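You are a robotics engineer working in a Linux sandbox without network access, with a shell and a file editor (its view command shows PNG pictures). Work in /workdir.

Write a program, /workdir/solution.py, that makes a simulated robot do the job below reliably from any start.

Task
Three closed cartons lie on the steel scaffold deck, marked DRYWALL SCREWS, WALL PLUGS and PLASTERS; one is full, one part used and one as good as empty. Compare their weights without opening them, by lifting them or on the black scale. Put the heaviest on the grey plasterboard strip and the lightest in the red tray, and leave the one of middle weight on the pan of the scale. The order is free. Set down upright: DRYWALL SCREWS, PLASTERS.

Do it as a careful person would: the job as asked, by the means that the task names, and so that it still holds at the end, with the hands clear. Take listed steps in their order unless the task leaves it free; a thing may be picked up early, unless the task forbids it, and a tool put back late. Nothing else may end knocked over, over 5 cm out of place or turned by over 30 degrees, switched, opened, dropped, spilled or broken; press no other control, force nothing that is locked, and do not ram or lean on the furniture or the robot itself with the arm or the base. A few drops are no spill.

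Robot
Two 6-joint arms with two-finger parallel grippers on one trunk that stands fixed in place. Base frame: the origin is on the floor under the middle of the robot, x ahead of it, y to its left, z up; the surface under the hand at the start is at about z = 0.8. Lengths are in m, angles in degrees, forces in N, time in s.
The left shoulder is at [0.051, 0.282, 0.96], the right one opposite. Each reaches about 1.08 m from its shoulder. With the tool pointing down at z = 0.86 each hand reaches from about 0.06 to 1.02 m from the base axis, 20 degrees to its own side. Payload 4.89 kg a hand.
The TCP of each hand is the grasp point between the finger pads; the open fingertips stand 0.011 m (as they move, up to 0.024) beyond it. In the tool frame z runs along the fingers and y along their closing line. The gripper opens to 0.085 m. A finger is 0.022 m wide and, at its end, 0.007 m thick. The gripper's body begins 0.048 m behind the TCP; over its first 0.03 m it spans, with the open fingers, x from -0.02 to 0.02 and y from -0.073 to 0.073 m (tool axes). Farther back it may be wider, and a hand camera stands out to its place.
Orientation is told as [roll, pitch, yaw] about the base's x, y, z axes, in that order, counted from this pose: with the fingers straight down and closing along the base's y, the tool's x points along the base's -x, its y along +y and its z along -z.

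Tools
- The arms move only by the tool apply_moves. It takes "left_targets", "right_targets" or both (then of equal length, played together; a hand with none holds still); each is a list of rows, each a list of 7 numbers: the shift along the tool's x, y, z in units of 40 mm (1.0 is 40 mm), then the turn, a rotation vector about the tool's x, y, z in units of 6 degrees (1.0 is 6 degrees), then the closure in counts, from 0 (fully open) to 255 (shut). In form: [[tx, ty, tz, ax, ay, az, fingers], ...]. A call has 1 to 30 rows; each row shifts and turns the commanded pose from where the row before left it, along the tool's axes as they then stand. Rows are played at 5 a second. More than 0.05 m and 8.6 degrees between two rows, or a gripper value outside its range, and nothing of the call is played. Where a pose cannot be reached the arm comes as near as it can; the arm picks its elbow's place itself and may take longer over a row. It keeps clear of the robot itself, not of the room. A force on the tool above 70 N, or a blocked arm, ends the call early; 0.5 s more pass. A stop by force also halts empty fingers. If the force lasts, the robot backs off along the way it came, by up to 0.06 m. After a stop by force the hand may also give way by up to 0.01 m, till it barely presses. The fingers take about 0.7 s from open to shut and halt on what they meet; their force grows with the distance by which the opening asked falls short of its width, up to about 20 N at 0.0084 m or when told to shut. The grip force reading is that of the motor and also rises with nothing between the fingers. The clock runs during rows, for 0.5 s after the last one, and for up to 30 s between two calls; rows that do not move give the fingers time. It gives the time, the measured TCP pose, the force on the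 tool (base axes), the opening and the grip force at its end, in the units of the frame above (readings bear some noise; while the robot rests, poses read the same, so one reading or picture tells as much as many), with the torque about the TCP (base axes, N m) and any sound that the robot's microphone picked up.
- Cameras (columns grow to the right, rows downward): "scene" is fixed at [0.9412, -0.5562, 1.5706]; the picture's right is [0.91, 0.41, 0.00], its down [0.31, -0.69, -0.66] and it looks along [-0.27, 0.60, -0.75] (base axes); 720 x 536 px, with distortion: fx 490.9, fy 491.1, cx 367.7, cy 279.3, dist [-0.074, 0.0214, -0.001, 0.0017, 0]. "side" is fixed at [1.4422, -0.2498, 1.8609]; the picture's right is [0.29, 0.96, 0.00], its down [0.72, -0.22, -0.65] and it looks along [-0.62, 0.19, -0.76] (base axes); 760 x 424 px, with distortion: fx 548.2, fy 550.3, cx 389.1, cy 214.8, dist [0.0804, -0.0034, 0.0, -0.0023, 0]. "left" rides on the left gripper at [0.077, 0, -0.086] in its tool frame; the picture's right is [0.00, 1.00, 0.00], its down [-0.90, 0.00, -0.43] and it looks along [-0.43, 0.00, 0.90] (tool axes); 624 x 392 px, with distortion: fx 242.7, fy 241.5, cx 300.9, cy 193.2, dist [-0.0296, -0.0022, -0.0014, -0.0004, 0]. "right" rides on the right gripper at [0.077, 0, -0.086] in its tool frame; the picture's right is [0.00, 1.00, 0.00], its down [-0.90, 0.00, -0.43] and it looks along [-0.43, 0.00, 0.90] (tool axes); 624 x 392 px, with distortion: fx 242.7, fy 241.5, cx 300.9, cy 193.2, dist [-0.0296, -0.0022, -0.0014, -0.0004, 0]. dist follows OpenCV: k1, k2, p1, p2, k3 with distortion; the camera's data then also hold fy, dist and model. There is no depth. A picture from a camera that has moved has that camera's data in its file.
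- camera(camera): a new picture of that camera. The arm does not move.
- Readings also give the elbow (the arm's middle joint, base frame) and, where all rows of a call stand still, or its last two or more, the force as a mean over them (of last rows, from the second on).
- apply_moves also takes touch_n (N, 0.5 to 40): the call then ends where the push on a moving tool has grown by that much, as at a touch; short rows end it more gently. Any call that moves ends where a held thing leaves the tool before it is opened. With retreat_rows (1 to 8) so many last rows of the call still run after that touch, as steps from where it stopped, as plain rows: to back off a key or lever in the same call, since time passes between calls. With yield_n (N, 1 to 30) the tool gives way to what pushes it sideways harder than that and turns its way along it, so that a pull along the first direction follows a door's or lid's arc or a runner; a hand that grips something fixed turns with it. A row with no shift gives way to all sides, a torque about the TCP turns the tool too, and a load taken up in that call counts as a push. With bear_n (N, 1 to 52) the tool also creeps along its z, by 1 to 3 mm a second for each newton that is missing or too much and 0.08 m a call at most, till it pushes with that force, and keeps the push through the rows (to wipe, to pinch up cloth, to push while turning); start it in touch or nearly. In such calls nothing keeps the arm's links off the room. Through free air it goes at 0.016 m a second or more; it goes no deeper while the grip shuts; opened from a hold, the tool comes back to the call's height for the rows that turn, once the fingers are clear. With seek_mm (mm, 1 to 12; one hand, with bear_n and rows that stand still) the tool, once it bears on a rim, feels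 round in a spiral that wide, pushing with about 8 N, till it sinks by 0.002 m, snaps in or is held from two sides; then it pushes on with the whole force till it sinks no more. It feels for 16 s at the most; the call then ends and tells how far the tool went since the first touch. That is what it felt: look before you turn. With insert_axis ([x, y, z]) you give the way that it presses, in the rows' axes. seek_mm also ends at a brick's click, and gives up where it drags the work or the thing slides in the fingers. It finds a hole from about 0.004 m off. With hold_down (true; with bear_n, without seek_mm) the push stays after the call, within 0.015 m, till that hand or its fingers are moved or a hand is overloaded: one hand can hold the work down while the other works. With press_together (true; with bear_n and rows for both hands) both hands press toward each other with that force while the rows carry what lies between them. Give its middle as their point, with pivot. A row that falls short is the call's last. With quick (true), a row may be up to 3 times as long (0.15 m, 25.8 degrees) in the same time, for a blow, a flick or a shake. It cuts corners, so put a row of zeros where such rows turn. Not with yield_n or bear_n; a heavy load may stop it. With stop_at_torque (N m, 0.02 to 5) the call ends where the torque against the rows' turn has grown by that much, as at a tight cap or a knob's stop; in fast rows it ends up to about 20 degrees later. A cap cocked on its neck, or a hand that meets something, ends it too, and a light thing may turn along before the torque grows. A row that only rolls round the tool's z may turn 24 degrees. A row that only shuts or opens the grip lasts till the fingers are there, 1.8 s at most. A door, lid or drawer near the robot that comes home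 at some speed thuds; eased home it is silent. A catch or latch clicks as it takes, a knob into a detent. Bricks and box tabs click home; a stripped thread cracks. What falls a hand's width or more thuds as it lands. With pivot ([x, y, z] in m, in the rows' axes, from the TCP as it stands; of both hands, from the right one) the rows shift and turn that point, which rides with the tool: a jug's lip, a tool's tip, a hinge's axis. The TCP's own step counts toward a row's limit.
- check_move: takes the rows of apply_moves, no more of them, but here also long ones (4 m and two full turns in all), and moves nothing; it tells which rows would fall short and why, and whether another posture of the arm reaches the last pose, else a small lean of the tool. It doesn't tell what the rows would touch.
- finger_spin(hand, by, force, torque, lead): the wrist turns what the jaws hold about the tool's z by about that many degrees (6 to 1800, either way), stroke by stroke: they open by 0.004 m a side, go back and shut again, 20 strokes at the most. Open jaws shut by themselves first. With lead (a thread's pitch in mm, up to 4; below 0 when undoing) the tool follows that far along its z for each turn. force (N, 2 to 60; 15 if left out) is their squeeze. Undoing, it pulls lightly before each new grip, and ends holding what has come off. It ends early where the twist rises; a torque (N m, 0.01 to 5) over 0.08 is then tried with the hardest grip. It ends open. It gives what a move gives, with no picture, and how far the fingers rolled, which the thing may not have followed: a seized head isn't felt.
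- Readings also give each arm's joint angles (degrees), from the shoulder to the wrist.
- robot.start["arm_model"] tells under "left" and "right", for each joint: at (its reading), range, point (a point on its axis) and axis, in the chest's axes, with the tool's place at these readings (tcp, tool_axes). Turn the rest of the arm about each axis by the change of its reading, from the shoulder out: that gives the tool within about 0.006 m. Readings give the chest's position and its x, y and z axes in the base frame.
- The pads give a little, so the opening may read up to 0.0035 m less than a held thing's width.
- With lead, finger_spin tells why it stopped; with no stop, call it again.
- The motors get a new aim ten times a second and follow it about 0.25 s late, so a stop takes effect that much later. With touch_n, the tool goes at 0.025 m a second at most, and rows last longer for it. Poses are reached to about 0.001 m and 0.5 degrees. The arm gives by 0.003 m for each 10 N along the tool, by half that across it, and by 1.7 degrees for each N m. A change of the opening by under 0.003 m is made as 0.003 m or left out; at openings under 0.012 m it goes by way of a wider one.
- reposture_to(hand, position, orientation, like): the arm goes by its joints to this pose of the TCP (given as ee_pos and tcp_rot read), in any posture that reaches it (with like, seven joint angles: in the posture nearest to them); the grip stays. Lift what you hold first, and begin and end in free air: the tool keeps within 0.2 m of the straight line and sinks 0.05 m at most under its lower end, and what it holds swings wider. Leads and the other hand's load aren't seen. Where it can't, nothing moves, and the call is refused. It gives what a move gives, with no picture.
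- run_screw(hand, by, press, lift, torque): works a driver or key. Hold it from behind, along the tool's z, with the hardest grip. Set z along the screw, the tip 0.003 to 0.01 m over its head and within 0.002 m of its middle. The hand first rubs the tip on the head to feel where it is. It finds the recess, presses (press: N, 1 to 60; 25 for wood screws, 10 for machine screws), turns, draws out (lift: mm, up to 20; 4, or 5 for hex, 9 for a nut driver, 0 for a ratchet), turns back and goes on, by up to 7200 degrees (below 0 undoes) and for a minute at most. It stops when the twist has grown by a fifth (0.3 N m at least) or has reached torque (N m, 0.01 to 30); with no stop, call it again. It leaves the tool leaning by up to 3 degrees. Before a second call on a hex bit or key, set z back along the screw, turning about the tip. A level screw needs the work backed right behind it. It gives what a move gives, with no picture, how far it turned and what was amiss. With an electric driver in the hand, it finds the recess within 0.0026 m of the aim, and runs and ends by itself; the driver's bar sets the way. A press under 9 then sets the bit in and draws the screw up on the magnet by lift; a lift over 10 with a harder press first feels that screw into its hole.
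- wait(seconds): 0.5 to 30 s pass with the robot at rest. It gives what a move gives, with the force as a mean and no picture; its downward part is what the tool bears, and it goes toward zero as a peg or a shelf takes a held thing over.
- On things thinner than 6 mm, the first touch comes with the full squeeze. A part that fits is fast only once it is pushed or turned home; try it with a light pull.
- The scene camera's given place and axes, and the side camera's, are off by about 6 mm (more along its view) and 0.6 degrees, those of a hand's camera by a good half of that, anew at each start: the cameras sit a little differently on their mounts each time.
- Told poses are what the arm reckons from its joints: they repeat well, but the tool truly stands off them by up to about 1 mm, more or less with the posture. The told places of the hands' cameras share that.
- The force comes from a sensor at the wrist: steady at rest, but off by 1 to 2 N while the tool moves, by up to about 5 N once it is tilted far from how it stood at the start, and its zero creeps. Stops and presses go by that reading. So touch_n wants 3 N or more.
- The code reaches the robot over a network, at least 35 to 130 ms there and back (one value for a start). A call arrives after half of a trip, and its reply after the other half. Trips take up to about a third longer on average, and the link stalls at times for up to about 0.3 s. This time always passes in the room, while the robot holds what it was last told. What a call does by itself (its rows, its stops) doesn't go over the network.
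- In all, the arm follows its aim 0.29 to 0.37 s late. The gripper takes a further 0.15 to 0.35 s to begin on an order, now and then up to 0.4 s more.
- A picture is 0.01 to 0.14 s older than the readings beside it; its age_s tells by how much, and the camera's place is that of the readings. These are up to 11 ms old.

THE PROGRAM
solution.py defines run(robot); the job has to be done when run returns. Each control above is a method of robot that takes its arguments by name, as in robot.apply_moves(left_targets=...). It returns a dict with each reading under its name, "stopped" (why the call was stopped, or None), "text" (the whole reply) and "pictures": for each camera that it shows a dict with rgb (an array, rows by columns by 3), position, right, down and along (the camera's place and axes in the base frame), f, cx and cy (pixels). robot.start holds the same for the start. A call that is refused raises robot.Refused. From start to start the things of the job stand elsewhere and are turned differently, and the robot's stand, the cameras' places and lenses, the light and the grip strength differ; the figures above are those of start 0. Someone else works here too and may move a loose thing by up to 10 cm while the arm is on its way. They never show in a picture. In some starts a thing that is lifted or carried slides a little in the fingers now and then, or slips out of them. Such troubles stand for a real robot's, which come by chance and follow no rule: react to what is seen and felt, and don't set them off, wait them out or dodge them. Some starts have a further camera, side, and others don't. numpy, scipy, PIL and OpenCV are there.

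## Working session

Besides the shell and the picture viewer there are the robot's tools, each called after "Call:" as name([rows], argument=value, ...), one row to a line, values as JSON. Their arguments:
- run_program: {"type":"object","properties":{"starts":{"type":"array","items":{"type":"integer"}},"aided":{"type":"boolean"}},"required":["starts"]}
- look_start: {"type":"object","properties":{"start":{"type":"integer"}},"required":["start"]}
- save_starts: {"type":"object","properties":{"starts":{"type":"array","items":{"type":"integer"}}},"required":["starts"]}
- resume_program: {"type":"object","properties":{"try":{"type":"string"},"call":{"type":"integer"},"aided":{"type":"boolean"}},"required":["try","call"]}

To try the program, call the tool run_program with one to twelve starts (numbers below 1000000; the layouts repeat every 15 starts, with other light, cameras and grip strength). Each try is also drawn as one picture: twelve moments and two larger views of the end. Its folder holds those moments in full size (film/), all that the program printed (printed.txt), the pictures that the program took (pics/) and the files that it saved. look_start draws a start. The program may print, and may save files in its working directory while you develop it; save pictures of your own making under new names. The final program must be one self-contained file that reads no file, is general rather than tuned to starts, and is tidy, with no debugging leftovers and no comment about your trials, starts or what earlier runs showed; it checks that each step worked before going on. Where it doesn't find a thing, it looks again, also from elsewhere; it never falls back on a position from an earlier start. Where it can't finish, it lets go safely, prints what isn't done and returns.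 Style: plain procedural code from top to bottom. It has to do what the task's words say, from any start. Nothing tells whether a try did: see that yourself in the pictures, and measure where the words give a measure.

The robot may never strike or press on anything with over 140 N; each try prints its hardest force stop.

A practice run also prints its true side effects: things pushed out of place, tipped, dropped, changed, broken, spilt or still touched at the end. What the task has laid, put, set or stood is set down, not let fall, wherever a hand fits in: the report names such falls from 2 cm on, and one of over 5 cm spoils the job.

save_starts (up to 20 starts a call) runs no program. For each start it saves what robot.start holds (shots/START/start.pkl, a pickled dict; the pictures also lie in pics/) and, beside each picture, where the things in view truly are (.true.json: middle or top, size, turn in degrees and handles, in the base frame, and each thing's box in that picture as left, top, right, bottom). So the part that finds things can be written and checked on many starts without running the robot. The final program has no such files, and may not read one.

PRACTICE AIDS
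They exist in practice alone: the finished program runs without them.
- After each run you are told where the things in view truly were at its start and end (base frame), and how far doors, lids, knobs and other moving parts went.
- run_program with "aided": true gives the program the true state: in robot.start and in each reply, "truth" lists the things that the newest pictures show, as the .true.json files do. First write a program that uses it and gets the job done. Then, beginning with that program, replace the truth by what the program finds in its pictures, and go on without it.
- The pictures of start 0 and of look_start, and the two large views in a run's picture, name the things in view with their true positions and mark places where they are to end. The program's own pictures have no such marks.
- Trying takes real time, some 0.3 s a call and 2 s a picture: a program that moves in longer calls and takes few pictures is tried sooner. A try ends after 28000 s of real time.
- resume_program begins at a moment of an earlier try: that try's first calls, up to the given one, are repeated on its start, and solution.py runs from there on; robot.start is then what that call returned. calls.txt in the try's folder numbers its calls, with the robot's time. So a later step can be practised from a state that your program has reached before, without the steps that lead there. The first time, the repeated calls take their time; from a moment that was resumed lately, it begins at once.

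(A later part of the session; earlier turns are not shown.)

Call:
run_program(starts=[150,151,152,153,154,155,156,157,158,159,160,161])

```text
start 150: the program ran to its end; ended at 314 s after 160 calls; force stops 0; side effects: none; picture: runs/022_start150/film.png
truly, at the start (base frame, m): drywall screw box middle [0.676, -0.043, 0.84], turned -178.0 degrees; plasterboard strip middle [0.873, -0.022, 0.81], turned -122.0 degrees; plaster box middle [0.571, 0.085, 0.83], turned 172.0 degrees; reject tray middle [0.88, -0.29, 0.825], turned 0.0 degrees; wall plug box middle [0.686, -0.217, 0.83], turned -90.0 degrees; bench scale pan top [0.67, 0.288, 0.818], turned 0.0 degrees; grinder wheel middle [0.685, -0.348, 0.851], turned to -0.0 degrees (shut 0.0, open 360.0); angle grinder switch middle [0.594, -0.448, 0.877], turned to -0.0 degrees (shut 0.0, open 60.0); angle grinder middle [0.596, -0.467, 0.836], turned 67.0 degrees; bench scale middle [0.67, 0.27, 0.809], turned 0.0 degrees; bench scale tare button middle [0.725, 0.184, 0.819], slid to -0.0 (shut 0.0, open 0.002); steel square middle [0.86, -0.114, 0.802], turned -22.0 degrees
truly, at the end (base frame, m): drywall screw box middle [0.872, -0.023, 0.856], turned -121.0 degrees; plasterboard strip middle [0.873, -0.022, 0.81], turned -122.0 degrees; plaster box middle [0.881, -0.29, 0.834], turned -180.0 degrees; reject tray middle [0.88, -0.29, 0.825], turned 0.0 degrees; wall plug box middle [0.669, 0.289, 0.848], turned -90.0 degrees; bench scale pan top [0.67, 0.288, 0.818], turned 0.0 degrees; grinder wheel middle [0.685, -0.348, 0.851], turned to -0.0 degrees (shut 0.0, open 360.0); angle grinder switch middle [0.594, -0.448, 0.877], turned to -0.0 degrees (shut 0.0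, open 60.0); bench scale middle [0.67, 0.27, 0.809], turned 0.0 degrees; bench scale tare button middle [0.725, 0.184, 0.819], slid to -0.0 (shut 0.0, open 0.002); angle grinder middle [0.596, -0.467, 0.836], turned 67.0 degrees
truly, parts that move: grinder wheel turns from 0 (shut) to 360 (open) degrees: -0 at the start, -0 to -0 on the way, -0 at the end; angle grinder switch turns from 0 (shut) to 60 (open) degrees: -0 at the start, -0 to -0 on the way, -0 at the end; bench scale tare button slides from 0 (shut) to 2 (open) mm: -0 at the start, -0 to -0 on the way, -0 at the end; screwdriver direction switch turns from 0 (shut) to 60 (open) degrees: -0 at the start, -0 to -0 on the way, -0 at the end; cordless screwdriver chuck turns from 0 (shut) to 360 (open) degrees: -0 at the start, -0 to -0 on the way, -0 at the end; cordless screwdriver run button slides from 0 (shut) to 4 (open) mm: -0 at the start, -0 to -0 on the way, -0 at the end; pack A catch turns from 0 (shut) to 28 (open) degrees: -0 at the start, -0 to -0 on the way, -0 at the end
Done: DRYWALL SCREWS (11.2 N) to the plasterboard strip
Done: WALL PLUGS (4.5 N) to the scale
Done: PLASTERS (0.2 N) to the red tray

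start 151: the program ran to its end; ended at 383 s after 210 calls; force stops 0; side effects: none; picture: runs/022_start151/film.png
truly, at the start (base frame, m): drywall screw box middle [0.64, 0.02, 0.84], turned 0.0 degrees; plasterboard strip middle [0.873, 0.028, 0.81], turned -122.0 degrees; plaster box middle [0.58, 0.119, 0.83], turned 35.0 degrees; reject tray middle [0.88, -0.24, 0.825], turned 0.0 degrees; wall plug box middle [0.696, -0.095, 0.83], turned -3.0 degrees; bench scale pan top [0.67, 0.338, 0.818], turned 0.0 degrees; grinder wheel middle [0.685, -0.298, 0.851], turned to -0.0 degrees (shut 0.0, open 360.0); angle grinder switch middle [0.594, -0.398, 0.877], turned to -0.0 degrees (shut 0.0, open 60.0); angle grinder middle [0.596, -0.417, 0.836], turned 67.0 degrees; bench scale middle [0.67, 0.32, 0.809], turned 0.0 degrees; bench scale tare button middle [0.725, 0.234, 0.819], slid to -0.0 (shut 0.0, open 0.002); steel square middle [0.86, -0.064, 0.802], turned -22.0 degrees; grinding disc middle [0.772, -0.427, 0.803], turned 30.0 degrees; battery pack middle [0.536, -0.523, 0.845], turned 67.0 degrees; screwdriver direction switch middle [0.868, 0.431, 0.855], turned to -0.0 degrees (shut 0.0, open 60.0); cordless screwdriver chuck middle [0.796, 0.478, 0.824], turned to -0.0 degrees (shut 0.0, open 360.0)
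truly, at the end (base frame, m): drywall screw box middle [0.874, 0.029, 0.856], turned 59.0 degrees; plasterboard strip middle [0.873, 0.028, 0.81], turned -122.0 degrees; plaster box middle [0.881, -0.241, 0.834], turned 0.0 degrees; reject tray middle [0.88, -0.24, 0.825], turned 0.0 degrees; wall plug box middle [0.672, 0.337, 0.848], turned 0.0 degrees; bench scale pan top [0.67, 0.338, 0.818], turned 0.0 degrees; angle grinder switch middle [0.594, -0.398, 0.877], turned to -0.0 degrees (shut 0.0, open 60.0); grinder wheel middle [0.685, -0.298, 0.851], turned to -0.0 degrees (shut 0.0, open 360.0); angle grinder middle [0.596, -0.417, 0.836], turned 67.0 degrees; bench scale middle [0.67, 0.32, 0.809], turned 0.0 degrees; bench scale tare button middle [0.725, 0.234, 0.819], slid to -0.0 (shut 0.0, open 0.002); battery pack middle [0.536, -0.523, 0.845], turned 67.0 degrees
truly, parts that move: grinder wheel turns from 0 (shut) to 360 (open) degrees: -0 at the start, -0 to -0 on the way, -0 at the end; angle grinder switch turns from 0 (shut) to 60 (open) degrees: -0 at the start, -0 to -0 on the way, -0 at the end; bench scale tare button slides from 0 (shut) to 2 (open) mm: -0 at the start, -0 to -0 on the way, -0 at the end; screwdriver direction switch turns from 0 (shut) to 60 (open) degrees: -0 at the start, -0 to -0 on the way, -0 at the end; cordless screwdriver chuck turns from 0 (shut) to 360 (open) degrees: -0 at the start, -0 to -0 on the way, -0 at the end; cordless screwdriver run button slides from 0 (shut) to 4 (open) mm: -0 at the start, -0 to -0 on the way, -0 at the end; pack A catch turns from 0 (shut) to 28 (open) degrees: -0 at the start, -0 to -0 on the way, -0 at the end
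Done: DRYWALL SCREWS (10.8 N) to the plasterboard strip
Done: WALL PLUGS (4.6 N) to the scale
Done: PLASTERS (0.8 N) to the red tray

start 152: the program ran to its end; ended at 300 s after 162 calls; force stops 0; side effects: none; picture: runs/022_start152/film.png
truly, at the start (base frame, m): drywall screw box middle [0.489, 0.012, 0.84], turned 129.0 degrees; plasterboard strip middle [0.773, 0.028, 0.81], turned -122.0 degrees; plaster box middle [0.469, 0.148, 0.83], turned 15.0 degrees; reject tray middle [0.78, -0.24, 0.825], turned 0.0 degrees; wall plug box middle [0.585, -0.137, 0.83], turned -91.0 degrees; bench scale pan top [0.57, 0.338, 0.818], turned 0.0 degrees; screwdriver direction switch middle [0.768, 0.431, 0.855], turned to -0.0 degrees (shut 0.0, open 60.0); cordless screwdriver chuck middle [0.696, 0.478, 0.824], turned to -0.0 degrees (shut 0.0, open 360.0); bench scale middle [0.57, 0.32, 0.809], turned 0.0 degrees; grinder wheel middle [0.585, -0.298, 0.851], turned to -0.0 degrees (shut 0.0, open 360.0); cordless screwdriver run button middle [0.775, 0.457, 0.824], slid to -0.0 (shut 0.0, open 0.004); bench scale tare button middle [0.625, 0.234, 0.819], slid to -0.0 (shut 0.0, open 0.002); cordless screwdriver middle [0.794, 0.443, 0.824], turned 144.0 degrees; angle grinder switch middle [0.494, -0.398, 0.877], turned to -0.0 degrees (shut 0.0, open 60.0); angle grinder middle [0.496, -0.417, 0.836], turned 67.0 degrees; hammer middle [0.815, 0.56, 0.815], turned 138.0 degrees
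truly, at the end (base frame, m): drywall screw box middle [0.772, 0.028, 0.856], turned -121.0 degrees; plasterboard strip middle [0.773, 0.028, 0.81], turned -122.0 degrees; plaster box middle [0.784, -0.24, 0.834], turned 0.0 degrees; reject tray middle [0.78, -0.24, 0.825], turned 0.0 degrees; wall plug box middle [0.573, 0.338, 0.848], turned -90.0 degrees; bench scale pan top [0.57, 0.338, 0.818], turned 0.0 degrees; grinder wheel middle [0.585, -0.298, 0.851], turned to -0.0 degrees (shut 0.0, open 360.0); angle grinder switch middle [0.494, -0.398, 0.877], turned to -0.0 degrees (shut 0.0, open 60.0); bench scale tare button middle [0.625, 0.234, 0.819], slid to -0.0 (shut 0.0, open 0.002); bench scale middle [0.57, 0.32, 0.809], turned 0.0 degrees; angle grinder middle [0.496, -0.417, 0.836], turned 67.0 degrees; screwdriver direction switch middle [0.768, 0.431, 0.855], turned to -0.0 degrees (shut 0.0, open 60.0); grinding disc middle [0.672, -0.427, 0.803], turned 30.0 degrees; cordless screwdriver chuck middle [0.696, 0.478, 0.824], turned to -0.0 degrees (shut 0.0, open 360.0); steel square middle [0.761, -0.064, 0.802], turned -22.0 degrees; battery pack middle [0.436, -0.523, 0.845], turned 67.0 degrees
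truly, parts that move: screwdriver direction switch turns from 0 (shut) to 60 (open) degrees: -0 at the start, -0 to -0 on the way, -0 at the end; cordless screwdriver chuck turns from 0 (shut) to 360 (open) degrees: -0 at the start, -0 to -0 on the way, -0 at the end; grinder wheel turns from 0 (shut) to 360 (open) degrees: -0 at the start, -0 to -0 on the way, -0 at the end; cordless screwdriver run button slides from 0 (shut) to 4 (open) mm: -0 at the start, -0 to -0 on the way, -0 at the end; bench scale tare button slides from 0 (shut) to 2 (open) mm: -0 at the start, -0 to -0 on the way, -0 at the end; angle grinder switch turns from 0 (shut) to 60 (open) degrees: -0 at the start, -0 to -0 on the way, -0 at the end; pack A catch turns from 0 (shut) to 28 (open) degrees: -0 at the start, -0 to -0 on the way, -0 at the end
Done: DRYWALL SCREWS (10.1 N) to the plasterboard strip
Done: WALL PLUGS (4.9 N) to the scale
Done: PLASTERS (0.3 N) to the red tray

start 153: the program ran to its end; ended at 289 s after 158 calls; force stops 0; side effects: none; picture: runs/022_start153/film.png
truly, at the start (base frame, m): drywall screw box middle [0.613, 0.02, 0.84], turned -145.0 degrees; plasterboard strip middle [0.823, 0.028, 0.81], turned -122.0 degrees; plaster box middle [0.661, 0.145, 0.83], turned 160.0 degrees; reject tray middle [0.83, -0.24, 0.825], turned 0.0 degrees; wall plug box middle [0.52, -0.106, 0.83], turned 1.0 degrees; bench scale pan top [0.62, 0.338, 0.818], turned 0.0 degrees; bench scale middle [0.62, 0.32, 0.809], turned 0.0 degrees; grinder wheel middle [0.635, -0.298, 0.851], turned to -0.0 degrees (shut 0.0, open 360.0); bench scale tare button middle [0.675, 0.234, 0.819], slid to -0.0 (shut 0.0, open 0.002); angle grinder switch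 middle [0.544, -0.398, 0.877], turned to -0.0 degrees (shut 0.0, open 60.0); screwdriver direction switch middle [0.818, 0.431, 0.855], turned to -0.0 degrees (shut 0.0, open 60.0); cordless screwdriver chuck middle [0.746, 0.478, 0.824], turned to -0.0 degrees (shut 0.0, open 360.0); angle grinder middle [0.546, -0.417, 0.836], turned 67.0 degrees; cordless screwdriver run button middle [0.825, 0.457, 0.824], slid to -0.0 (shut 0.0, open 0.004); cordless screwdriver middle [0.844, 0.443, 0.824], turned 144.0 degrees; steel square middle [0.81, -0.064, 0.802], turned -22.0 degrees
truly, at the end (base frame, m): drywall screw box middle [0.823, 0.025, 0.856], turned -121.0 degrees; plasterboard strip middle [0.823, 0.028, 0.81], turned -122.0 degrees; plaster box middle [0.832, -0.241, 0.834], turned -179.0 degrees; reject tray middle [0.83, -0.24, 0.825], turned 0.0 degrees; wall plug box middle [0.624, 0.34, 0.848], turned 0.0 degrees; bench scale pan top [0.62, 0.338, 0.818], turned 0.0 degrees; grinder wheel middle [0.635, -0.298, 0.851], turned to -0.0 degrees (shut 0.0, open 360.0); angle grinder switch middle [0.544, -0.398, 0.877], turned to -0.0 degrees (shut 0.0, open 60.0); bench scale tare button middle [0.675, 0.234, 0.819], slid to -0.0 (shut 0.0, open 0.002); angle grinder middle [0.546, -0.417, 0.836], turned 67.0 degrees; bench scale middle [0.62, 0.32, 0.809], turned 0.0 degrees; grinding disc middle [0.722, -0.427, 0.803], turned 30.0 degrees; battery pack middle [0.486, -0.523, 0.845], turned 67.0 degrees; screwdriver direction switch middle [0.818, 0.431, 0.855], turned to -0.0 degrees (shut 0.0, open 60.0)
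truly, parts that move: grinder wheel turns from 0 (shut) to 360 (open) degrees: -0 at the start, -0 to -0 on the way, -0 at the end; bench scale tare button slides from 0 (shut) to 2 (open) mm: -0 at the start, -0 to -0 on the way, -0 at the end; angle grinder switch turns from 0 (shut) to 60 (open) degrees: -0 at the start, -0 to -0 on the way, -0 at the end; screwdriver direction switch turns from 0 (shut) to 60 (open) degrees: -0 at the start, -0 to -0 on the way, -0 at the end; cordless screwdriver chuck turns from 0 (shut) to 360 (open) degrees: -0 at the start, -0 to -0 on the way, -0 at the end; cordless screwdriver run button slides from 0 (shut) to 4 (open) mm: -0 at the start, -0 to -0 on the way, -0 at the end; pack A catch turns from 0 (shut) to 28 (open) degrees: -0 at the start, -0 to -0 on the way, -0 at the end
Done: DRYWALL SCREWS (11.1 N) to the plasterboard strip
Done: WALL PLUGS (4.7 N) to the scale
Done: PLASTERS (0.9 N) to the red tray

start 154: the program ran to its end; ended at 304 s after 161 calls; force stops 0; side effects: none; picture: runs/022_start154/film.png
truly, at the start (base frame, m): drywall screw box middle [0.609, -0.078, 0.84], turned 39.0 degrees; plasterboard strip middle [0.873, -0.072, 0.81], turned -122.0 degrees; plaster box middle [0.844, 0.164, 0.83], turned -149.0 degrees; reject tray middle [0.88, -0.34, 0.825], turned 0.0 degrees; wall plug box middle [0.59, -0.226, 0.83], turned 79.0 degrees; bench scale pan top [0.67, 0.238, 0.818], turned 0.0 degrees; bench scale middle [0.67, 0.22, 0.809], turned 0.0 degrees; bench scale tare button middle [0.725, 0.134, 0.819], slid to -0.0 (shut 0.0, open 0.002); grinder wheel middle [0.685, -0.398, 0.851], turned to -0.0 degrees (shut 0.0, open 360.0); angle grinder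 switch middle [0.594, -0.498, 0.877], turned to -0.0 degrees (shut 0.0, open 60.0); angle grinder middle [0.596, -0.517, 0.836], turned 67.0 degrees; cordless screwdriver chuck middle [0.796, 0.378, 0.824], turned to -0.0 degrees (shut 0.0, open 360.0); screwdriver direction switch middle [0.868, 0.331, 0.855], turned to -0.0 degrees (shut 0.0, open 60.0)
truly, at the end (base frame, m): drywall screw box middle [0.875, -0.07, 0.856], turned 59.0 degrees; plasterboard strip middle [0.873, -0.072, 0.81], turned -122.0 degrees; plaster box middle [0.879, -0.341, 0.834], turned -179.0 degrees; reject tray middle [0.88, -0.34, 0.825], turned 0.0 degrees; wall plug box middle [0.672, 0.24, 0.848], turned 90.0 degrees; bench scale middle [0.67, 0.22, 0.809], turned 0.0 degrees; grinder wheel middle [0.685, -0.398, 0.851], turned to -0.0 degrees (shut 0.0, open 360.0); bench scale tare button middle [0.725, 0.134, 0.819], slid to -0.0 (shut 0.0, open 0.002); angle grinder switch middle [0.594, -0.498, 0.877], turned to -0.0 degrees (shut 0.0, open 60.0); angle grinder middle [0.596, -0.517, 0.836], turned 67.0 degrees; cordless screwdriver chuck middle [0.796, 0.378, 0.824], turned to -0.0 degrees (shut 0.0, open 360.0); screwdriver direction switch middle [0.868, 0.331, 0.855], turned to -0.0 degrees (shut 0.0, open 60.0)
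truly, parts that move: bench scale tare button slides from 0 (shut) to 2 (open) mm: -0 at the start, -0 to -0 on the way, -0 at the end; grinder wheel turns from 0 (shut) to 360 (open) degrees: -0 at the start, -0 to -0 on the way, -0 at the end; angle grinder switch turns from 0 (shut) to 60 (open) degrees: -0 at the start, -0 to -0 on the way, -0 at the end; cordless screwdriver chuck turns from 0 (shut) to 360 (open) degrees: -0 at the start, -0 to -0 on the way, -0 at the end; screwdriver direction switch turns from 0 (shut) to 60 (open) degrees: -0 at the start, -0 to -0 on the way, -0 at the end; cordless screwdriver run button slides from 0 (shut) to 4 (open) mm: -0 at the start, -0 to -0 on the way, -0 at the end; pack A catch turns from 0 (shut) to 28 (open) degrees: -0 at the start, -0 to -0 on the way, -0 at the end
Done: DRYWALL SCREWS (10.9 N) to the plasterboard strip
Done: WALL PLUGS (4.8 N) to the scale
Done: PLASTERS (0.2 N) to the red tray

start 155: the program ran to its end; ended at 428 s after 233 calls; force stops 0; side effects: none; picture: runs/022_start155/film.png
truly, at the start (base frame, m): drywall screw box middle [0.558, 0.021, 0.84], turned 58.0 degrees; plasterboard strip middle [0.823, 0.028, 0.81], turned -122.0 degrees; plaster box middle [0.645, 0.146, 0.83], turned -175.0 degrees; reject tray middle [0.83, -0.24, 0.825], turned 0.0 degrees; wall plug box middle [0.562, -0.17, 0.83], turned 163.0 degrees; bench scale pan top [0.62, 0.338, 0.818], turned 0.0 degrees; screwdriver direction switch middle [0.818, 0.431, 0.855], turned to -0.0 degrees (shut 0.0, open 60.0); cordless screwdriver chuck middle [0.746, 0.478, 0.824], turned to -0.0 degrees (shut 0.0, open 360.0); bench scale middle [0.62, 0.32, 0.809], turned 0.0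 degrees; cordless screwdriver run button middle [0.825, 0.457, 0.824], slid to -0.0 (shut 0.0, open 0.004); cordless screwdriver middle [0.844, 0.443, 0.824], turned 144.0 degrees; angle grinder switch middle [0.544, -0.398, 0.877], turned to -0.0 degrees (shut 0.0, open 60.0); bench scale tare button middle [0.675, 0.234, 0.819], slid to -0.0 (shut 0.0, open 0.002); grinder wheel middle [0.635, -0.298, 0.851], turned to -0.0 degrees (shut 0.0, open 360.0); angle grinder middle [0.546, -0.417, 0.836], turned 67.0 degrees; hammer middle [0.865, 0.56, 0.815], turned 138.0 degrees
truly, at the end (base frame, m): drywall screw box middle [0.823, 0.027, 0.856], turned 60.0 degrees; plasterboard strip middle [0.823, 0.028, 0.81], turned -122.0 degrees; plaster box middle [0.831, -0.242, 0.834], turned -179.0 degrees; reject tray middle [0.83, -0.24, 0.825], turned 0.0 degrees; wall plug box middle [0.622, 0.336, 0.848], turned -179.0 degrees; bench scale pan top [0.62, 0.338, 0.818], turned 0.0 degrees; grinder wheel middle [0.635, -0.298, 0.851], turned to -0.0 degrees (shut 0.0, open 360.0); angle grinder switch middle [0.544, -0.398, 0.877], turned to -0.0 degrees (shut 0.0, open 60.0); bench scale tare button middle [0.675, 0.234, 0.819], slid to -0.0 (shut 0.0, open 0.002); angle grinder middle [0.546, -0.417, 0.836], turned 67.0 degrees; bench scale middle [0.62, 0.32, 0.809], turned 0.0 degrees; grinding disc middle [0.722, -0.427, 0.803], turned 30.0 degrees; battery pack middle [0.486, -0.523, 0.845], turned 67.0 degrees; screwdriver direction switch middle [0.818, 0.431, 0.855], turned to -0.0 degrees (shut 0.0, open 60.0)
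truly, parts that move: screwdriver direction switch turns from 0 (shut) to 60 (open) degrees: -0 at the start, -0 to -0 on the way, -0 at the end; cordless screwdriver chuck turns from 0 (shut) to 360 (open) degrees: -0 at the start, -0 to -0 on the way, -0 at the end; cordless screwdriver run button slides from 0 (shut) to 4 (open) mm: -0 at the start, -0 to -0 on the way, -0 at the end; angle grinder switch turns from 0 (shut) to 60 (open) degrees: -0 at the start, -0 to -0 on the way, -0 at the end; bench scale tare button slides from 0 (shut) to 2 (open) mm: -0 at the start, -0 to -0 on the way, -0 at the end; grinder wheel turns from 0 (shut) to 360 (open) degrees: -0 at the start, -0 to -0 on the way, -0 at the end; pack A catch turns from 0 (shut) to 28 (open) degrees: -0 at the start, -0 to -0 on the way, -0 at the end
Done: DRYWALL SCREWS (10.5 N) to the plasterboard strip
Done: WALL PLUGS (5.7 N) to the scale
Done: PLASTERS (0.6 N) to the red tray

start 156: the program ran to its end; ended at 296 s after 157 calls; force stops 0; side effects: none; picture: runs/022_start156/film.png
truly, at the start (base frame, m): drywall screw box middle [0.68, -0.061, 0.84], turned -2.0 degrees; plasterboard strip middle [0.873, -0.072, 0.81], turned -122.0 degrees; plaster box middle [0.718, 0.036, 0.83], turned -88.0 degrees; reject tray middle [0.88, -0.34, 0.825], turned 0.0 degrees; wall plug box middle [0.583, -0.229, 0.83], turned 19.0 degrees; bench scale pan top [0.67, 0.238, 0.818], turned 0.0 degrees; bench scale middle [0.67, 0.22, 0.809], turned 0.0 degrees; bench scale tare button middle [0.725, 0.134, 0.819], slid to -0.0 (shut 0.0, open 0.002); grinder wheel middle [0.685, -0.398, 0.851], turned to -0.0 degrees (shut 0.0, open 360.0); angle grinder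 switch middle [0.594, -0.498, 0.877], turned to -0.0 degrees (shut 0.0, open 60.0); angle grinder middle [0.596, -0.517, 0.836], turned 67.0 degrees; cordless screwdriver chuck middle [0.796, 0.378, 0.824], turned to -0.0 degrees (shut 0.0, open 360.0)
truly, at the end (base frame, m): drywall screw box middle [0.874, -0.07, 0.856], turned 59.0 degrees; plasterboard strip middle [0.873, -0.072, 0.81], turned -122.0 degrees; plaster box middle [0.881, -0.341, 0.834], turned -89.0 degrees; reject tray middle [0.88, -0.34, 0.825], turned 0.0 degrees; wall plug box middle [0.671, 0.24, 0.848], turned 0.0 degrees; bench scale pan top [0.67, 0.238, 0.818], turned 0.0 degrees; bench scale middle [0.67, 0.22, 0.809], turned 0.0 degrees; grinder wheel middle [0.685, -0.398, 0.851], turned to -0.0 degrees (shut 0.0, open 360.0); bench scale tare button middle [0.725, 0.134, 0.819], slid to -0.0 (shut 0.0, open 0.002); angle grinder switch middle [0.594, -0.498, 0.877], turned to -0.0 degrees (shut 0.0, open 60.0); angle grinder middle [0.596, -0.517, 0.836], turned 67.0 degrees; cordless screwdriver chuck middle [0.796, 0.378, 0.824], turned to -0.0 degrees (shut 0.0, open 360.0); screwdriver direction switch middle [0.868, 0.331, 0.855], turned to -0.0 degrees (shut 0.0, open 60.0)
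truly, parts that move: bench scale tare button slides from 0 (shut) to 2 (open) mm: -0 at the start, -0 to -0 on the way, -0 at the end; grinder wheel turns from 0 (shut) to 360 (open) degrees: -0 at the start, -0 to -0 on the way, -0 at the end; angle grinder switch turns from 0 (shut) to 60 (open) degrees: -0 at the start, -0 to -0 on the way, -0 at the end; cordless screwdriver chuck turns from 0 (shut) to 360 (open) degrees: -0 at the start, -0 to -0 on the way, -0 at the end; screwdriver direction switch turns from 0 (shut) to 60 (open) degrees: -0 at the start, -0 to -0 on the way, -0 at the end; cordless screwdriver run button slides from 0 (shut) to 4 (open) mm: -0 at the start, -0 to -0 on the way, -0 at the end; pack A catch turns from 0 (shut) to 28 (open) degrees: -0 at the start, -0 to -0 on the way, -0 at the end
Done: DRYWALL SCREWS (10.6 N) to the plasterboard strip
Done: WALL PLUGS (4.6 N) to the scale
Done: PLASTERS (0.5 N) to the red tray

start 157: the program ran to its end; ended at 307 s after 163 calls; force stops 0; side effects: none; picture: runs/022_start157/film.png
truly, at the start (base frame, m): drywall screw box middle [0.678, 0.023, 0.84], turned -40.0 degrees; plasterboard strip middle [0.873, 0.028, 0.81], turned -122.0 degrees; plaster box middle [0.681, 0.145, 0.83], turned -17.0 degrees; reject tray middle [0.88, -0.24, 0.825], turned 0.0 degrees; wall plug box middle [0.618, -0.123, 0.83], turned -1.0 degrees; bench scale pan top [0.67, 0.338, 0.818], turned 0.0 degrees; angle grinder switch middle [0.594, -0.398, 0.877], turned to -0.0 degrees (shut 0.0, open 60.0); grinder wheel middle [0.685, -0.298, 0.851], turned to -0.0 degrees (shut 0.0, open 360.0); angle grinder middle [0.596, -0.417, 0.836], turned 67.0 degrees; bench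 scale middle [0.67, 0.32, 0.809], turned 0.0 degrees; battery pack middle [0.536, -0.523, 0.845], turned 67.0 degrees; bench scale tare button middle [0.725, 0.234, 0.819], slid to -0.0 (shut 0.0, open 0.002); pack A catch middle [0.516, -0.572, 0.844], turned to -0.0 degrees (shut 0.0, open 28.0); grinding disc middle [0.772, -0.427, 0.803], turned 30.0 degrees
truly, at the end (base frame, m): drywall screw box middle [0.875, 0.029, 0.856], turned 60.0 degrees; plasterboard strip middle [0.873, 0.028, 0.81], turned -122.0 degrees; plaster box middle [0.884, -0.24, 0.834], turned 1.0 degrees; reject tray middle [0.88, -0.24, 0.825], turned 0.0 degrees; wall plug box middle [0.674, 0.336, 0.848], turned -1.0 degrees; bench scale pan top [0.67, 0.338, 0.818], turned 0.0 degrees; angle grinder switch middle [0.594, -0.398, 0.877], turned to -0.0 degrees (shut 0.0, open 60.0); grinder wheel middle [0.685, -0.298, 0.851], turned to -0.0 degrees (shut 0.0, open 360.0); angle grinder middle [0.596, -0.417, 0.836], turned 67.0 degrees; bench scale middle [0.67, 0.32, 0.809], turned 0.0 degrees; bench scale tare button middle [0.725, 0.234, 0.819], slid to -0.0 (shut 0.0, open 0.002); battery pack middle [0.536, -0.523, 0.845], turned 67.0 degrees
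truly, parts that move: angle grinder switch turns from 0 (shut) to 60 (open) degrees: -0 at the start, -0 to -0 on the way, -0 at the end; grinder wheel turns from 0 (shut) to 360 (open) degrees: -0 at the start, -0 to -0 on the way, -0 at the end; bench scale tare button slides from 0 (shut) to 2 (open) mm: -0 at the start, -0 to -0 on the way, -0 at the end; pack A catch turns from 0 (shut) to 28 (open) degrees: -0 at the start, -0 to -0 on the way, -0 at the end; screwdriver direction switch turns from 0 (shut) to 60 (open) degrees: -0 at the start, -0 to -0 on the way, -0 at the end; cordless screwdriver run button slides from 0 (shut) to 4 (open) mm: -0 at the start, -0 to -0 on the way, -0 at the end; cordless screwdriver chuck turns from 0 (shut) to 360 (open) degrees: -0 at the start, -0 to -0 on the way, -0 at the end
Done: DRYWALL SCREWS (11.0 N) to the plasterboard strip
Done: WALL PLUGS (5.4 N) to the scale
Done: PLASTERS (0.7 N) to the red tray

start 158: the program ran to its end; ended at 296 s after 160 calls; force stops 0; side effects: none; picture: runs/022_start158/film.png
truly, at the start (base frame, m): drywall screw box middle [0.514, 0.026, 0.84], turned 124.0 degrees; plasterboard strip middle [0.773, 0.028, 0.81], turned -122.0 degrees; plaster box middle [0.515, 0.151, 0.83], turned 9.0 degrees; reject tray middle [0.78, -0.24, 0.825], turned 0.0 degrees; wall plug box middle [0.492, -0.156, 0.83], turned -175.0 degrees; bench scale pan top [0.57, 0.338, 0.818], turned 0.0 degrees; bench scale tare button middle [0.625, 0.234, 0.819], slid to -0.0 (shut 0.0, open 0.002); bench scale middle [0.57, 0.32, 0.809], turned 0.0 degrees; grinder wheel middle [0.585, -0.298, 0.851], turned to -0.0 degrees (shut 0.0, open 360.0); angle grinder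 switch middle [0.494, -0.398, 0.877], turned to -0.0 degrees (shut 0.0, open 60.0); angle grinder middle [0.496, -0.417, 0.836], turned 67.0 degrees; screwdriver direction switch middle [0.768, 0.431, 0.855], turned to -0.0 degrees (shut 0.0, open 60.0); cordless screwdriver chuck middle [0.696, 0.478, 0.824], turned to -0.0 degrees (shut 0.0, open 360.0); cordless screwdriver run button middle [0.775, 0.457, 0.824], slid to -0.0 (shut 0.0, open 0.004); cordless screwdriver middle [0.794, 0.443, 0.824], turned 144.0 degrees; grinding disc middle [0.672, -0.427, 0.803], turned 30.0 degrees
truly, at the end (base frame, m): drywall screw box middle [0.772, 0.028, 0.856], turned -120.0 degrees; plasterboard strip middle [0.773, 0.028, 0.81], turned -122.0 degrees; plaster box middle [0.783, -0.24, 0.834], turned 1.0 degrees; reject tray middle [0.78, -0.24, 0.825], turned 0.0 degrees; wall plug box middle [0.571, 0.34, 0.848], turned 180.0 degrees; bench scale pan top [0.57, 0.338, 0.818], turned 0.0 degrees; grinder wheel middle [0.585, -0.298, 0.851], turned to -0.0 degrees (shut 0.0, open 360.0); angle grinder switch middle [0.494, -0.398, 0.877], turned to -0.0 degrees (shut 0.0, open 60.0); bench scale tare button middle [0.625, 0.234, 0.819], slid to -0.0 (shut 0.0, open 0.002); bench scale middle [0.57, 0.32, 0.809], turned 0.0 degrees; angle grinder middle [0.496, -0.417, 0.836], turned 67.0 degrees; screwdriver direction switch middle [0.768, 0.431, 0.855], turned to -0.0 degrees (shut 0.0, open 60.0); grinding disc middle [0.672, -0.427, 0.803], turned 30.0 degrees; cordless screwdriver chuck middle [0.696, 0.478, 0.824], turned to -0.0 degrees (shut 0.0, open 360.0); steel square middle [0.76, -0.064, 0.802], turned -22.0 degrees; battery pack middle [0.436, -0.523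, 0.845], turned 67.0 degrees
truly, parts that move: bench scale tare button slides from 0 (shut) to 2 (open) mm: -0 at the start, -0 to -0 on the way, -0 at the end; grinder wheel turns from 0 (shut) to 360 (open) degrees: -0 at the start, -0 to -0 on the way, -0 at the end; angle grinder switch turns from 0 (shut) to 60 (open) degrees: -0 at the start, -0 to -0 on the way, -0 at the end; screwdriver direction switch turns from 0 (shut) to 60 (open) degrees: -0 at the start, -0 to -0 on the way, -0 at the end; cordless screwdriver chuck turns from 0 (shut) to 360 (open) degrees: -0 at the start, -0 to -0 on the way, -0 at the end; cordless screwdriver run button slides from 0 (shut) to 4 (open) mm: -0 at the start, -0 to -0 on the way, -0 at the end; pack A catch turns from 0 (shut) to 28 (open) degrees: -0 at the start, -0 to -0 on the way, -0 at the end
Done: DRYWALL SCREWS (10.9 N) to the plasterboard strip
Done: WALL PLUGS (4.4 N) to the scale
Done: PLASTERS (0.9 N) to the red tray

start 159: the program ran to its end; ended at 335 s after 180 calls; force stops 0; side effects: none; picture: runs/022_start159/film.png
truly, at the start (base frame, m): drywall screw box middle [0.566, -0.026, 0.84], turned -164.0 degrees; plasterboard strip middle [0.823, -0.022, 0.81], turned -122.0 degrees; plaster box middle [0.79, 0.201, 0.83], turned -31.0 degrees; reject tray middle [0.83, -0.29, 0.825], turned 0.0 degrees; wall plug box middle [0.656, -0.186, 0.83], turned -100.0 degrees; bench scale pan top [0.62, 0.288, 0.818], turned 0.0 degrees; bench scale tare button middle [0.675, 0.184, 0.819], slid to -0.0 (shut 0.0, open 0.002); bench scale middle [0.62, 0.27, 0.809], turned 0.0 degrees; grinder wheel middle [0.635, -0.348, 0.851], turned to -0.0 degrees (shut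 0.0, open 360.0); angle grinder switch middle [0.544, -0.448, 0.877], turned to -0.0 degrees (shut 0.0, open 60.0); screwdriver direction switch middle [0.818, 0.381, 0.855], turned to -0.0 degrees (shut 0.0, open 60.0); angle grinder middle [0.546, -0.467, 0.836], turned 67.0 degrees; cordless screwdriver chuck middle [0.746, 0.428, 0.824], turned to -0.0 degrees (shut 0.0, open 360.0); cordless screwdriver middle [0.844, 0.393, 0.824], turned 144.0 degrees; cordless screwdriver run button middle [0.825, 0.407, 0.824], slid to -0.0 (shut 0.0, open 0.004); steel square middle [0.81, -0.114, 0.802], turned -22.0 degrees
truly, at the end (base frame, m): drywall screw box middle [0.823, -0.023, 0.856], turned -121.0 degrees; plasterboard strip middle [0.823, -0.022, 0.81], turned -122.0 degrees; plaster box middle [0.833, -0.291, 0.834], turned 0.0 degrees; reject tray middle [0.83, -0.29, 0.825], turned 0.0 degrees; wall plug box middle [0.621, 0.287, 0.848], turned -90.0 degrees; bench scale pan top [0.62, 0.288, 0.818], turned 0.0 degrees; grinder wheel middle [0.635, -0.348, 0.851], turned to -0.0 degrees (shut 0.0, open 360.0); bench scale middle [0.62, 0.27, 0.809], turned 0.0 degrees; bench scale tare button middle [0.675, 0.184, 0.819], slid to -0.0 (shut 0.0, open 0.002); angle grinder switch middle [0.544, -0.448, 0.877], turned to -0.0 degrees (shut 0.0, open 60.0); angle grinder middle [0.546, -0.467, 0.836], turned 67.0 degrees; screwdriver direction switch middle [0.818, 0.381, 0.855], turned to -0.0 degrees (shut 0.0, open 60.0); cordless screwdriver chuck middle [0.746, 0.428, 0.824], turned to -0.0 degrees (shut 0.0, open 360.0); steel square middle [0.81, -0.114, 0.802], turned -22.0 degrees
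truly, parts that move: bench scale tare button slides from 0 (shut) to 2 (open) mm: -0 at the start, -0 to -0 on the way, -0 at the end; grinder wheel turns from 0 (shut) to 360 (open) degrees: -0 at the start, -0 to -0 on the way, -0 at the end; angle grinder switch turns from 0 (shut) to 60 (open) degrees: -0 at the start, -0 to -0 on the way, -0 at the end; screwdriver direction switch turns from 0 (shut) to 60 (open) degrees: -0 at the start, -0 to -0 on the way, -0 at the end; cordless screwdriver chuck turns from 0 (shut) to 360 (open) degrees: -0 at the start, -0 to -0 on the way, -0 at the end; cordless screwdriver run button slides from 0 (shut) to 4 (open) mm: -0 at the start, -0 to -0 on the way, -0 at the end; pack A catch turns from 0 (shut) to 28 (open) degrees: -0 at the start, -0 to -0 on the way, -0 at the end
Done: DRYWALL SCREWS (10.3 N) to the plasterboard strip
Done: WALL PLUGS (4.6 N) to the scale
Done: PLASTERS (0.3 N) to the red tray

start 160: the program ran to its end; ended at 291 s after 157 calls; force stops 0; side effects: none; picture: runs/022_start160/film.png
truly, at the start (base frame, m): drywall screw box middle [0.526, -0.067, 0.84], turned 175.0 degrees; plasterboard strip middle [0.823, -0.072, 0.81], turned -122.0 degrees; plaster box middle [0.65, 0.02, 0.83], turned 76.0 degrees; reject tray middle [0.83, -0.34, 0.825], turned 0.0 degrees; wall plug box middle [0.533, -0.187, 0.83], turned 97.0 degrees; bench scale pan top [0.62, 0.238, 0.818], turned 0.0 degrees; grinder wheel middle [0.635, -0.398, 0.851], turned to -0.0 degrees (shut 0.0, open 360.0); bench scale middle [0.62, 0.22, 0.809], turned 0.0 degrees; angle grinder switch middle [0.544, -0.498, 0.877], turned to -0.0 degrees (shut 0.0, open 60.0); bench scale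 tare button middle [0.675, 0.134, 0.819], slid to -0.0 (shut 0.0, open 0.002); angle grinder middle [0.546, -0.517, 0.836], turned 67.0 degrees; steel square middle [0.81, -0.164, 0.802], turned -22.0 degrees; cordless screwdriver chuck middle [0.746, 0.378, 0.824], turned to -0.0 degrees (shut 0.0, open 360.0); screwdriver direction switch middle [0.818, 0.331, 0.855], turned to -0.0 degrees (shut 0.0, open 60.0); grinding disc middle [0.722, -0.527, 0.803], turned 30.0 degrees; battery pack middle [0.486, -0.623, 0.845], turned 67.0 degrees
truly, at the end (base frame, m): drywall screw box middle [0.822, -0.073, 0.856], turned -120.0 degrees; plasterboard strip middle [0.823, -0.072, 0.81], turned -122.0 degrees; plaster box middle [0.83, -0.345, 0.834], turned 91.0 degrees; reject tray middle [0.83, -0.34, 0.825], turned 0.0 degrees; wall plug box middle [0.621, 0.238, 0.848], turned 90.0 degrees; bench scale middle [0.62, 0.22, 0.809], turned 0.0 degrees; grinder wheel middle [0.635, -0.398, 0.851], turned to -0.0 degrees (shut 0.0, open 360.0); bench scale tare button middle [0.675, 0.134, 0.819], slid to -0.0 (shut 0.0, open 0.002); angle grinder switch middle [0.544, -0.498, 0.877], turned to -0.0 degrees (shut 0.0, open 60.0); cordless screwdriver chuck middle [0.746, 0.378, 0.824], turned to -0.0 degrees (shut 0.0, open 360.0); screwdriver direction switch middle [0.818, 0.331, 0.855], turned to -0.0 degrees (shut 0.0, open 60.0); angle grinder middle [0.546, -0.517, 0.836], turned 67.0 degrees; steel square middle [0.81, -0.164, 0.802], turned -22.0 degrees; cordless screwdriver run button middle [0.825, 0.357, 0.824], slid to -0.0 (shut 0.0, open 0.004)
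truly, parts that move: grinder wheel turns from 0 (shut) to 360 (open) degrees: -0 at the start, -0 to -0 on the way, -0 at the end; angle grinder switch turns from 0 (shut) to 60 (open) degrees: -0 at the start, -0 to -0 on the way, -0 at the end; bench scale tare button slides from 0 (shut) to 2 (open) mm: -0 at the start, -0 to -0 on the way, -0 at the end; cordless screwdriver chuck turns from 0 (shut) to 360 (open) degrees: -0 at the start, -0 to -0 on the way, -0 at the end; screwdriver direction switch turns from 0 (shut) to 60 (open) degrees: -0 at the start, -0 to -0 on the way, -0 at the end; cordless screwdriver run button slides from 0 (shut) to 4 (open) mm: -0 at the start, -0 to -0 on the way, -0 at the end
Done: DRYWALL SCREWS (10.9 N) to the plasterboard strip
Done: WALL PLUGS (5.0 N) to the scale
Done: PLASTERS (0.8 N) to the red tray

start 161: the program ran to its end; ended at 528 s after 253 calls; force stops 0; side effects: none; picture: runs/022_start161/film.png
truly, at the start (base frame, m): drywall screw box middle [0.624, -0.051, 0.84], turned -6.0 degrees; plasterboard strip middle [0.823, -0.022, 0.81], turned -122.0 degrees; plaster box middle [0.626, 0.07, 0.83], turned 102.0 degrees; reject tray middle [0.83, -0.29, 0.825], turned 0.0 degrees; wall plug box middle [0.537, -0.182, 0.83], turned 43.0 degrees; bench scale pan top [0.62, 0.288, 0.818], turned 0.0 degrees; grinder wheel middle [0.635, -0.348, 0.851], turned to -0.0 degrees (shut 0.0, open 360.0); angle grinder switch middle [0.544, -0.448, 0.877], turned to -0.0 degrees (shut 0.0, open 60.0); angle grinder middle [0.546, -0.467, 0.836], turned 67.0 degrees; bench scale tare button middle [0.675, 0.184, 0.819], slid to -0.0 (shut 0.0, open 0.002); bench scale middle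 [0.62, 0.27, 0.809], turned 0.0 degrees; grinding disc middle [0.722, -0.477, 0.803], turned 30.0 degrees; screwdriver direction switch middle [0.818, 0.381, 0.855], turned to -0.0 degrees (shut 0.0, open 60.0); battery pack middle [0.486, -0.573, 0.845], turned 67.0 degrees; cordless screwdriver chuck middle [0.746, 0.428, 0.824], turned to -0.0 degrees (shut 0.0, open 360.0); cordless screwdriver run button middle [0.825, 0.407, 0.824], slid to -0.0 (shut 0.0, open 0.004)
truly, at the end (base frame, m): drywall screw box middle [0.823, -0.023, 0.856], turned 60.0 degrees; plasterboard strip middle [0.831, -0.019, 0.81], turned -131.0 degrees; plaster box middle [0.832, -0.29, 0.834], turned 91.0 degrees; reject tray middle [0.83, -0.29, 0.825], turned 0.0 degrees; wall plug box middle [0.619, 0.288, 0.848], turned 0.0 degrees; bench scale pan top [0.62, 0.288, 0.818], turned 0.0 degrees; grinder wheel middle [0.635, -0.348, 0.851], turned to -0.0 degrees (shut 0.0, open 360.0); bench scale middle [0.62, 0.27, 0.809], turned 0.0 degrees; bench scale tare button middle [0.675, 0.184, 0.819], slid to -0.0 (shut 0.0, open 0.002); angle grinder switch middle [0.544, -0.448, 0.877], turned to -0.0 degrees (shut 0.0, open 60.0); angle grinder middle [0.546, -0.467, 0.836], turned 67.0 degrees; screwdriver direction switch middle [0.818, 0.381, 0.855], turned to -0.0 degrees (shut 0.0, open 60.0); cordless screwdriver chuck middle [0.746, 0.428, 0.824], turned to -0.0 degrees (shut 0.0, open 360.0); steel square middle [0.81, -0.114, 0.802], turned -22.0 degrees
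truly, parts that move: grinder wheel turns from 0 (shut) to 360 (open) degrees: -0 at the start, -0 to -0 on the way, -0 at the end; angle grinder switch turns from 0 (shut) to 60 (open) degrees: -0 at the start, -0 to -0 on the way, -0 at the end; bench scale tare button slides from 0 (shut) to 2 (open) mm: -0 at the start, -0 to -0 on the way, -0 at the end; screwdriver direction switch turns from 0 (shut) to 60 (open) degrees: -0 at the start, -0 to -0 on the way, -0 at the end; cordless screwdriver chuck turns from 0 (shut) to 360 (open) degrees: -0 at the start, -0 to -0 on the way, -0 at the end; cordless screwdriver run button slides from 0 (shut) to 4 (open) mm: -0 at the start, -0 to -0 on the way, -0 at the end; pack A catch turns from 0 (shut) to 28 (open) degrees: -0 at the start, -0 to -0 on the way, -0 at the end
Done: DRYWALL SCREWS (10.7 N) to the plasterboard strip
Done: WALL PLUGS (4.4 N) to the scale
Done: PLASTERS (0.6 N) to the red tray
```

```bash
cd /workdir/runs; head -12 022_start161/calls.txt | cut -c1-200; for r in 151 155 161; do echo == $r; ls 022_start$r/pics | grep png | tr '\n' ' '; echo; grep -i -n "left the tool\|thud\|slip\|stopped" 022_start$r/calls.txt | cut -c1-220 | head -30; done; cat ../dev/mont.py
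```

```text
1 2.3 s apply_moves
2 2.4 s camera
3 4.5 s apply_moves
4 4.6 s camera
5 7.0 s apply_moves
6 7.0 s camera
7 9.4 s apply_moves
8 9.5 s camera
9 9.6 s camera
10 9.7 s camera
11 30.3 s apply_moves
12 33.0 s apply_moves
== 151
000_left.png 000_right.png 000_scene.png 000_side.png 002_right.png 004_left.png 007_right.png 009_left.png 010_scene.png 011_side.png 015_right.png 017_right.png 037_right.png 041_right.png 043_right.png 062_right.png 064_right.png 067_right.png 084_right.png 088_right.png 090_right.png 108_right.png 111_right.png 114_right.png 133_right.png 135_left.png 137_right.png 139_left.png 140_scene.png 141_side.png 145_right.png 147_right.png 162_scene.png 163_side.png 164_right.png 170_right.png 175_left.png 177_left.png 194_scene.png 195_side.png 196_left.png 201_left.png 206_right.png 208_right.png 223_scene.png 224_side.png 225_right.png 231_right.png 234_right.png 236_left.png 239_right.png 241_left.png 242_scene.png 243_side.png 
== 155
000_left.png 000_right.png 000_scene.png 000_side.png 002_right.png 004_left.png 007_right.png 009_left.png 010_scene.png 011_side.png 015_right.png 018_right.png 036_right.png 039_right.png 042_right.png 061_right.png 065_right.png 067_right.png 086_right.png 089_right.png 091_right.png 109_right.png 112_right.png 114_right.png 129_scene.png 130_side.png 131_right.png 136_right.png 140_right.png 142_right.png 158_scene.png 159_side.png 160_right.png 165_right.png 170_left.png 172_left.png 189_left.png 191_right.png 193_left.png 195_right.png 196_scene.png 197_side.png 201_left.png 203_left.png 221_left.png 223_right.png 225_left.png 227_right.png 228_scene.png 229_side.png 233_left.png 235_left.png 249_scene.png 250_side.png 251_left.png 256_left.png 259_left.png 261_right.png 263_left.png 265_right.png 266_scene.png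 267_side.png 
== 161
000_left.png 000_right.png 000_scene.png 000_side.png 002_right.png 004_left.png 007_right.png 009_left.png 010_scene.png 011_side.png 015_right.png 018_right.png 020_right.png 040_right.png 044_right.png 046_right.png 064_right.png 068_right.png 070_right.png 086_right.png 088_left.png 090_right.png 093_left.png 094_scene.png 095_side.png 099_right.png 101_right.png 121_right.png 123_left.png 125_right.png 128_left.png 129_scene.png 130_side.png 134_right.png 136_right.png 154_right.png 156_left.png 159_right.png 161_left.png 162_scene.png 163_side.png 167_right.png 169_right.png 183_scene.png 184_side.png 185_right.png 190_right.png 193_right.png 196_right.png 211_scene.png 212_side.png 213_right.png 218_right.png 223_left.png 225_left.png 242_left.png 244_right.png 246_left.png 248_right.png 249_scene.png 250_side.png 253_left.png 255_left.png 269_scene.png 270_side.png 271_left.png 276_left.png 279_left.png 281_right.png 283_left.png 285_right.png 286_scene.png 287_side.png 
import sys,cv2,glob,json,numpy as np
run=sys.argv[1]; lo,hi=int(sys.argv[2]),int(sys.argv[3]); cams=sys.argv[4].split(',') if len(sys.argv)>4 else None; step=int(sys.argv[5]) if len(sys.argv)>5 else 1
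fs=sorted(glob.glob(f'../runs/{run}/pics/*.png'),key=lambda f:int(f.split('/')[-1].split('_')[0])); tiles=[]
for f in fs:
    n,c=f.split('/')[-1][:-4].split('_')
    if lo<=int(n)<=hi and (not cams or c in cams):
        im=cv2.resize(cv2.imread(f),(480,310),interpolation=cv2.INTER_AREA); p=json.load(open(f[:-4]+'.json'))
        cv2.putText(im,f'{n} {c} '+(str(np.round(p['position'],2)) if c in('left','right') else ''),(4,16),0,.5,(0,255,255),1); tiles.append(im)
tiles=tiles[::step][:12]
while len(tiles)%3: tiles.append(0*tiles[0])
cv2.imwrite('a.jpg',np.vstack([np.hstack(tiles[k:k+3]) for k in range(0,len(tiles),3)]))
```

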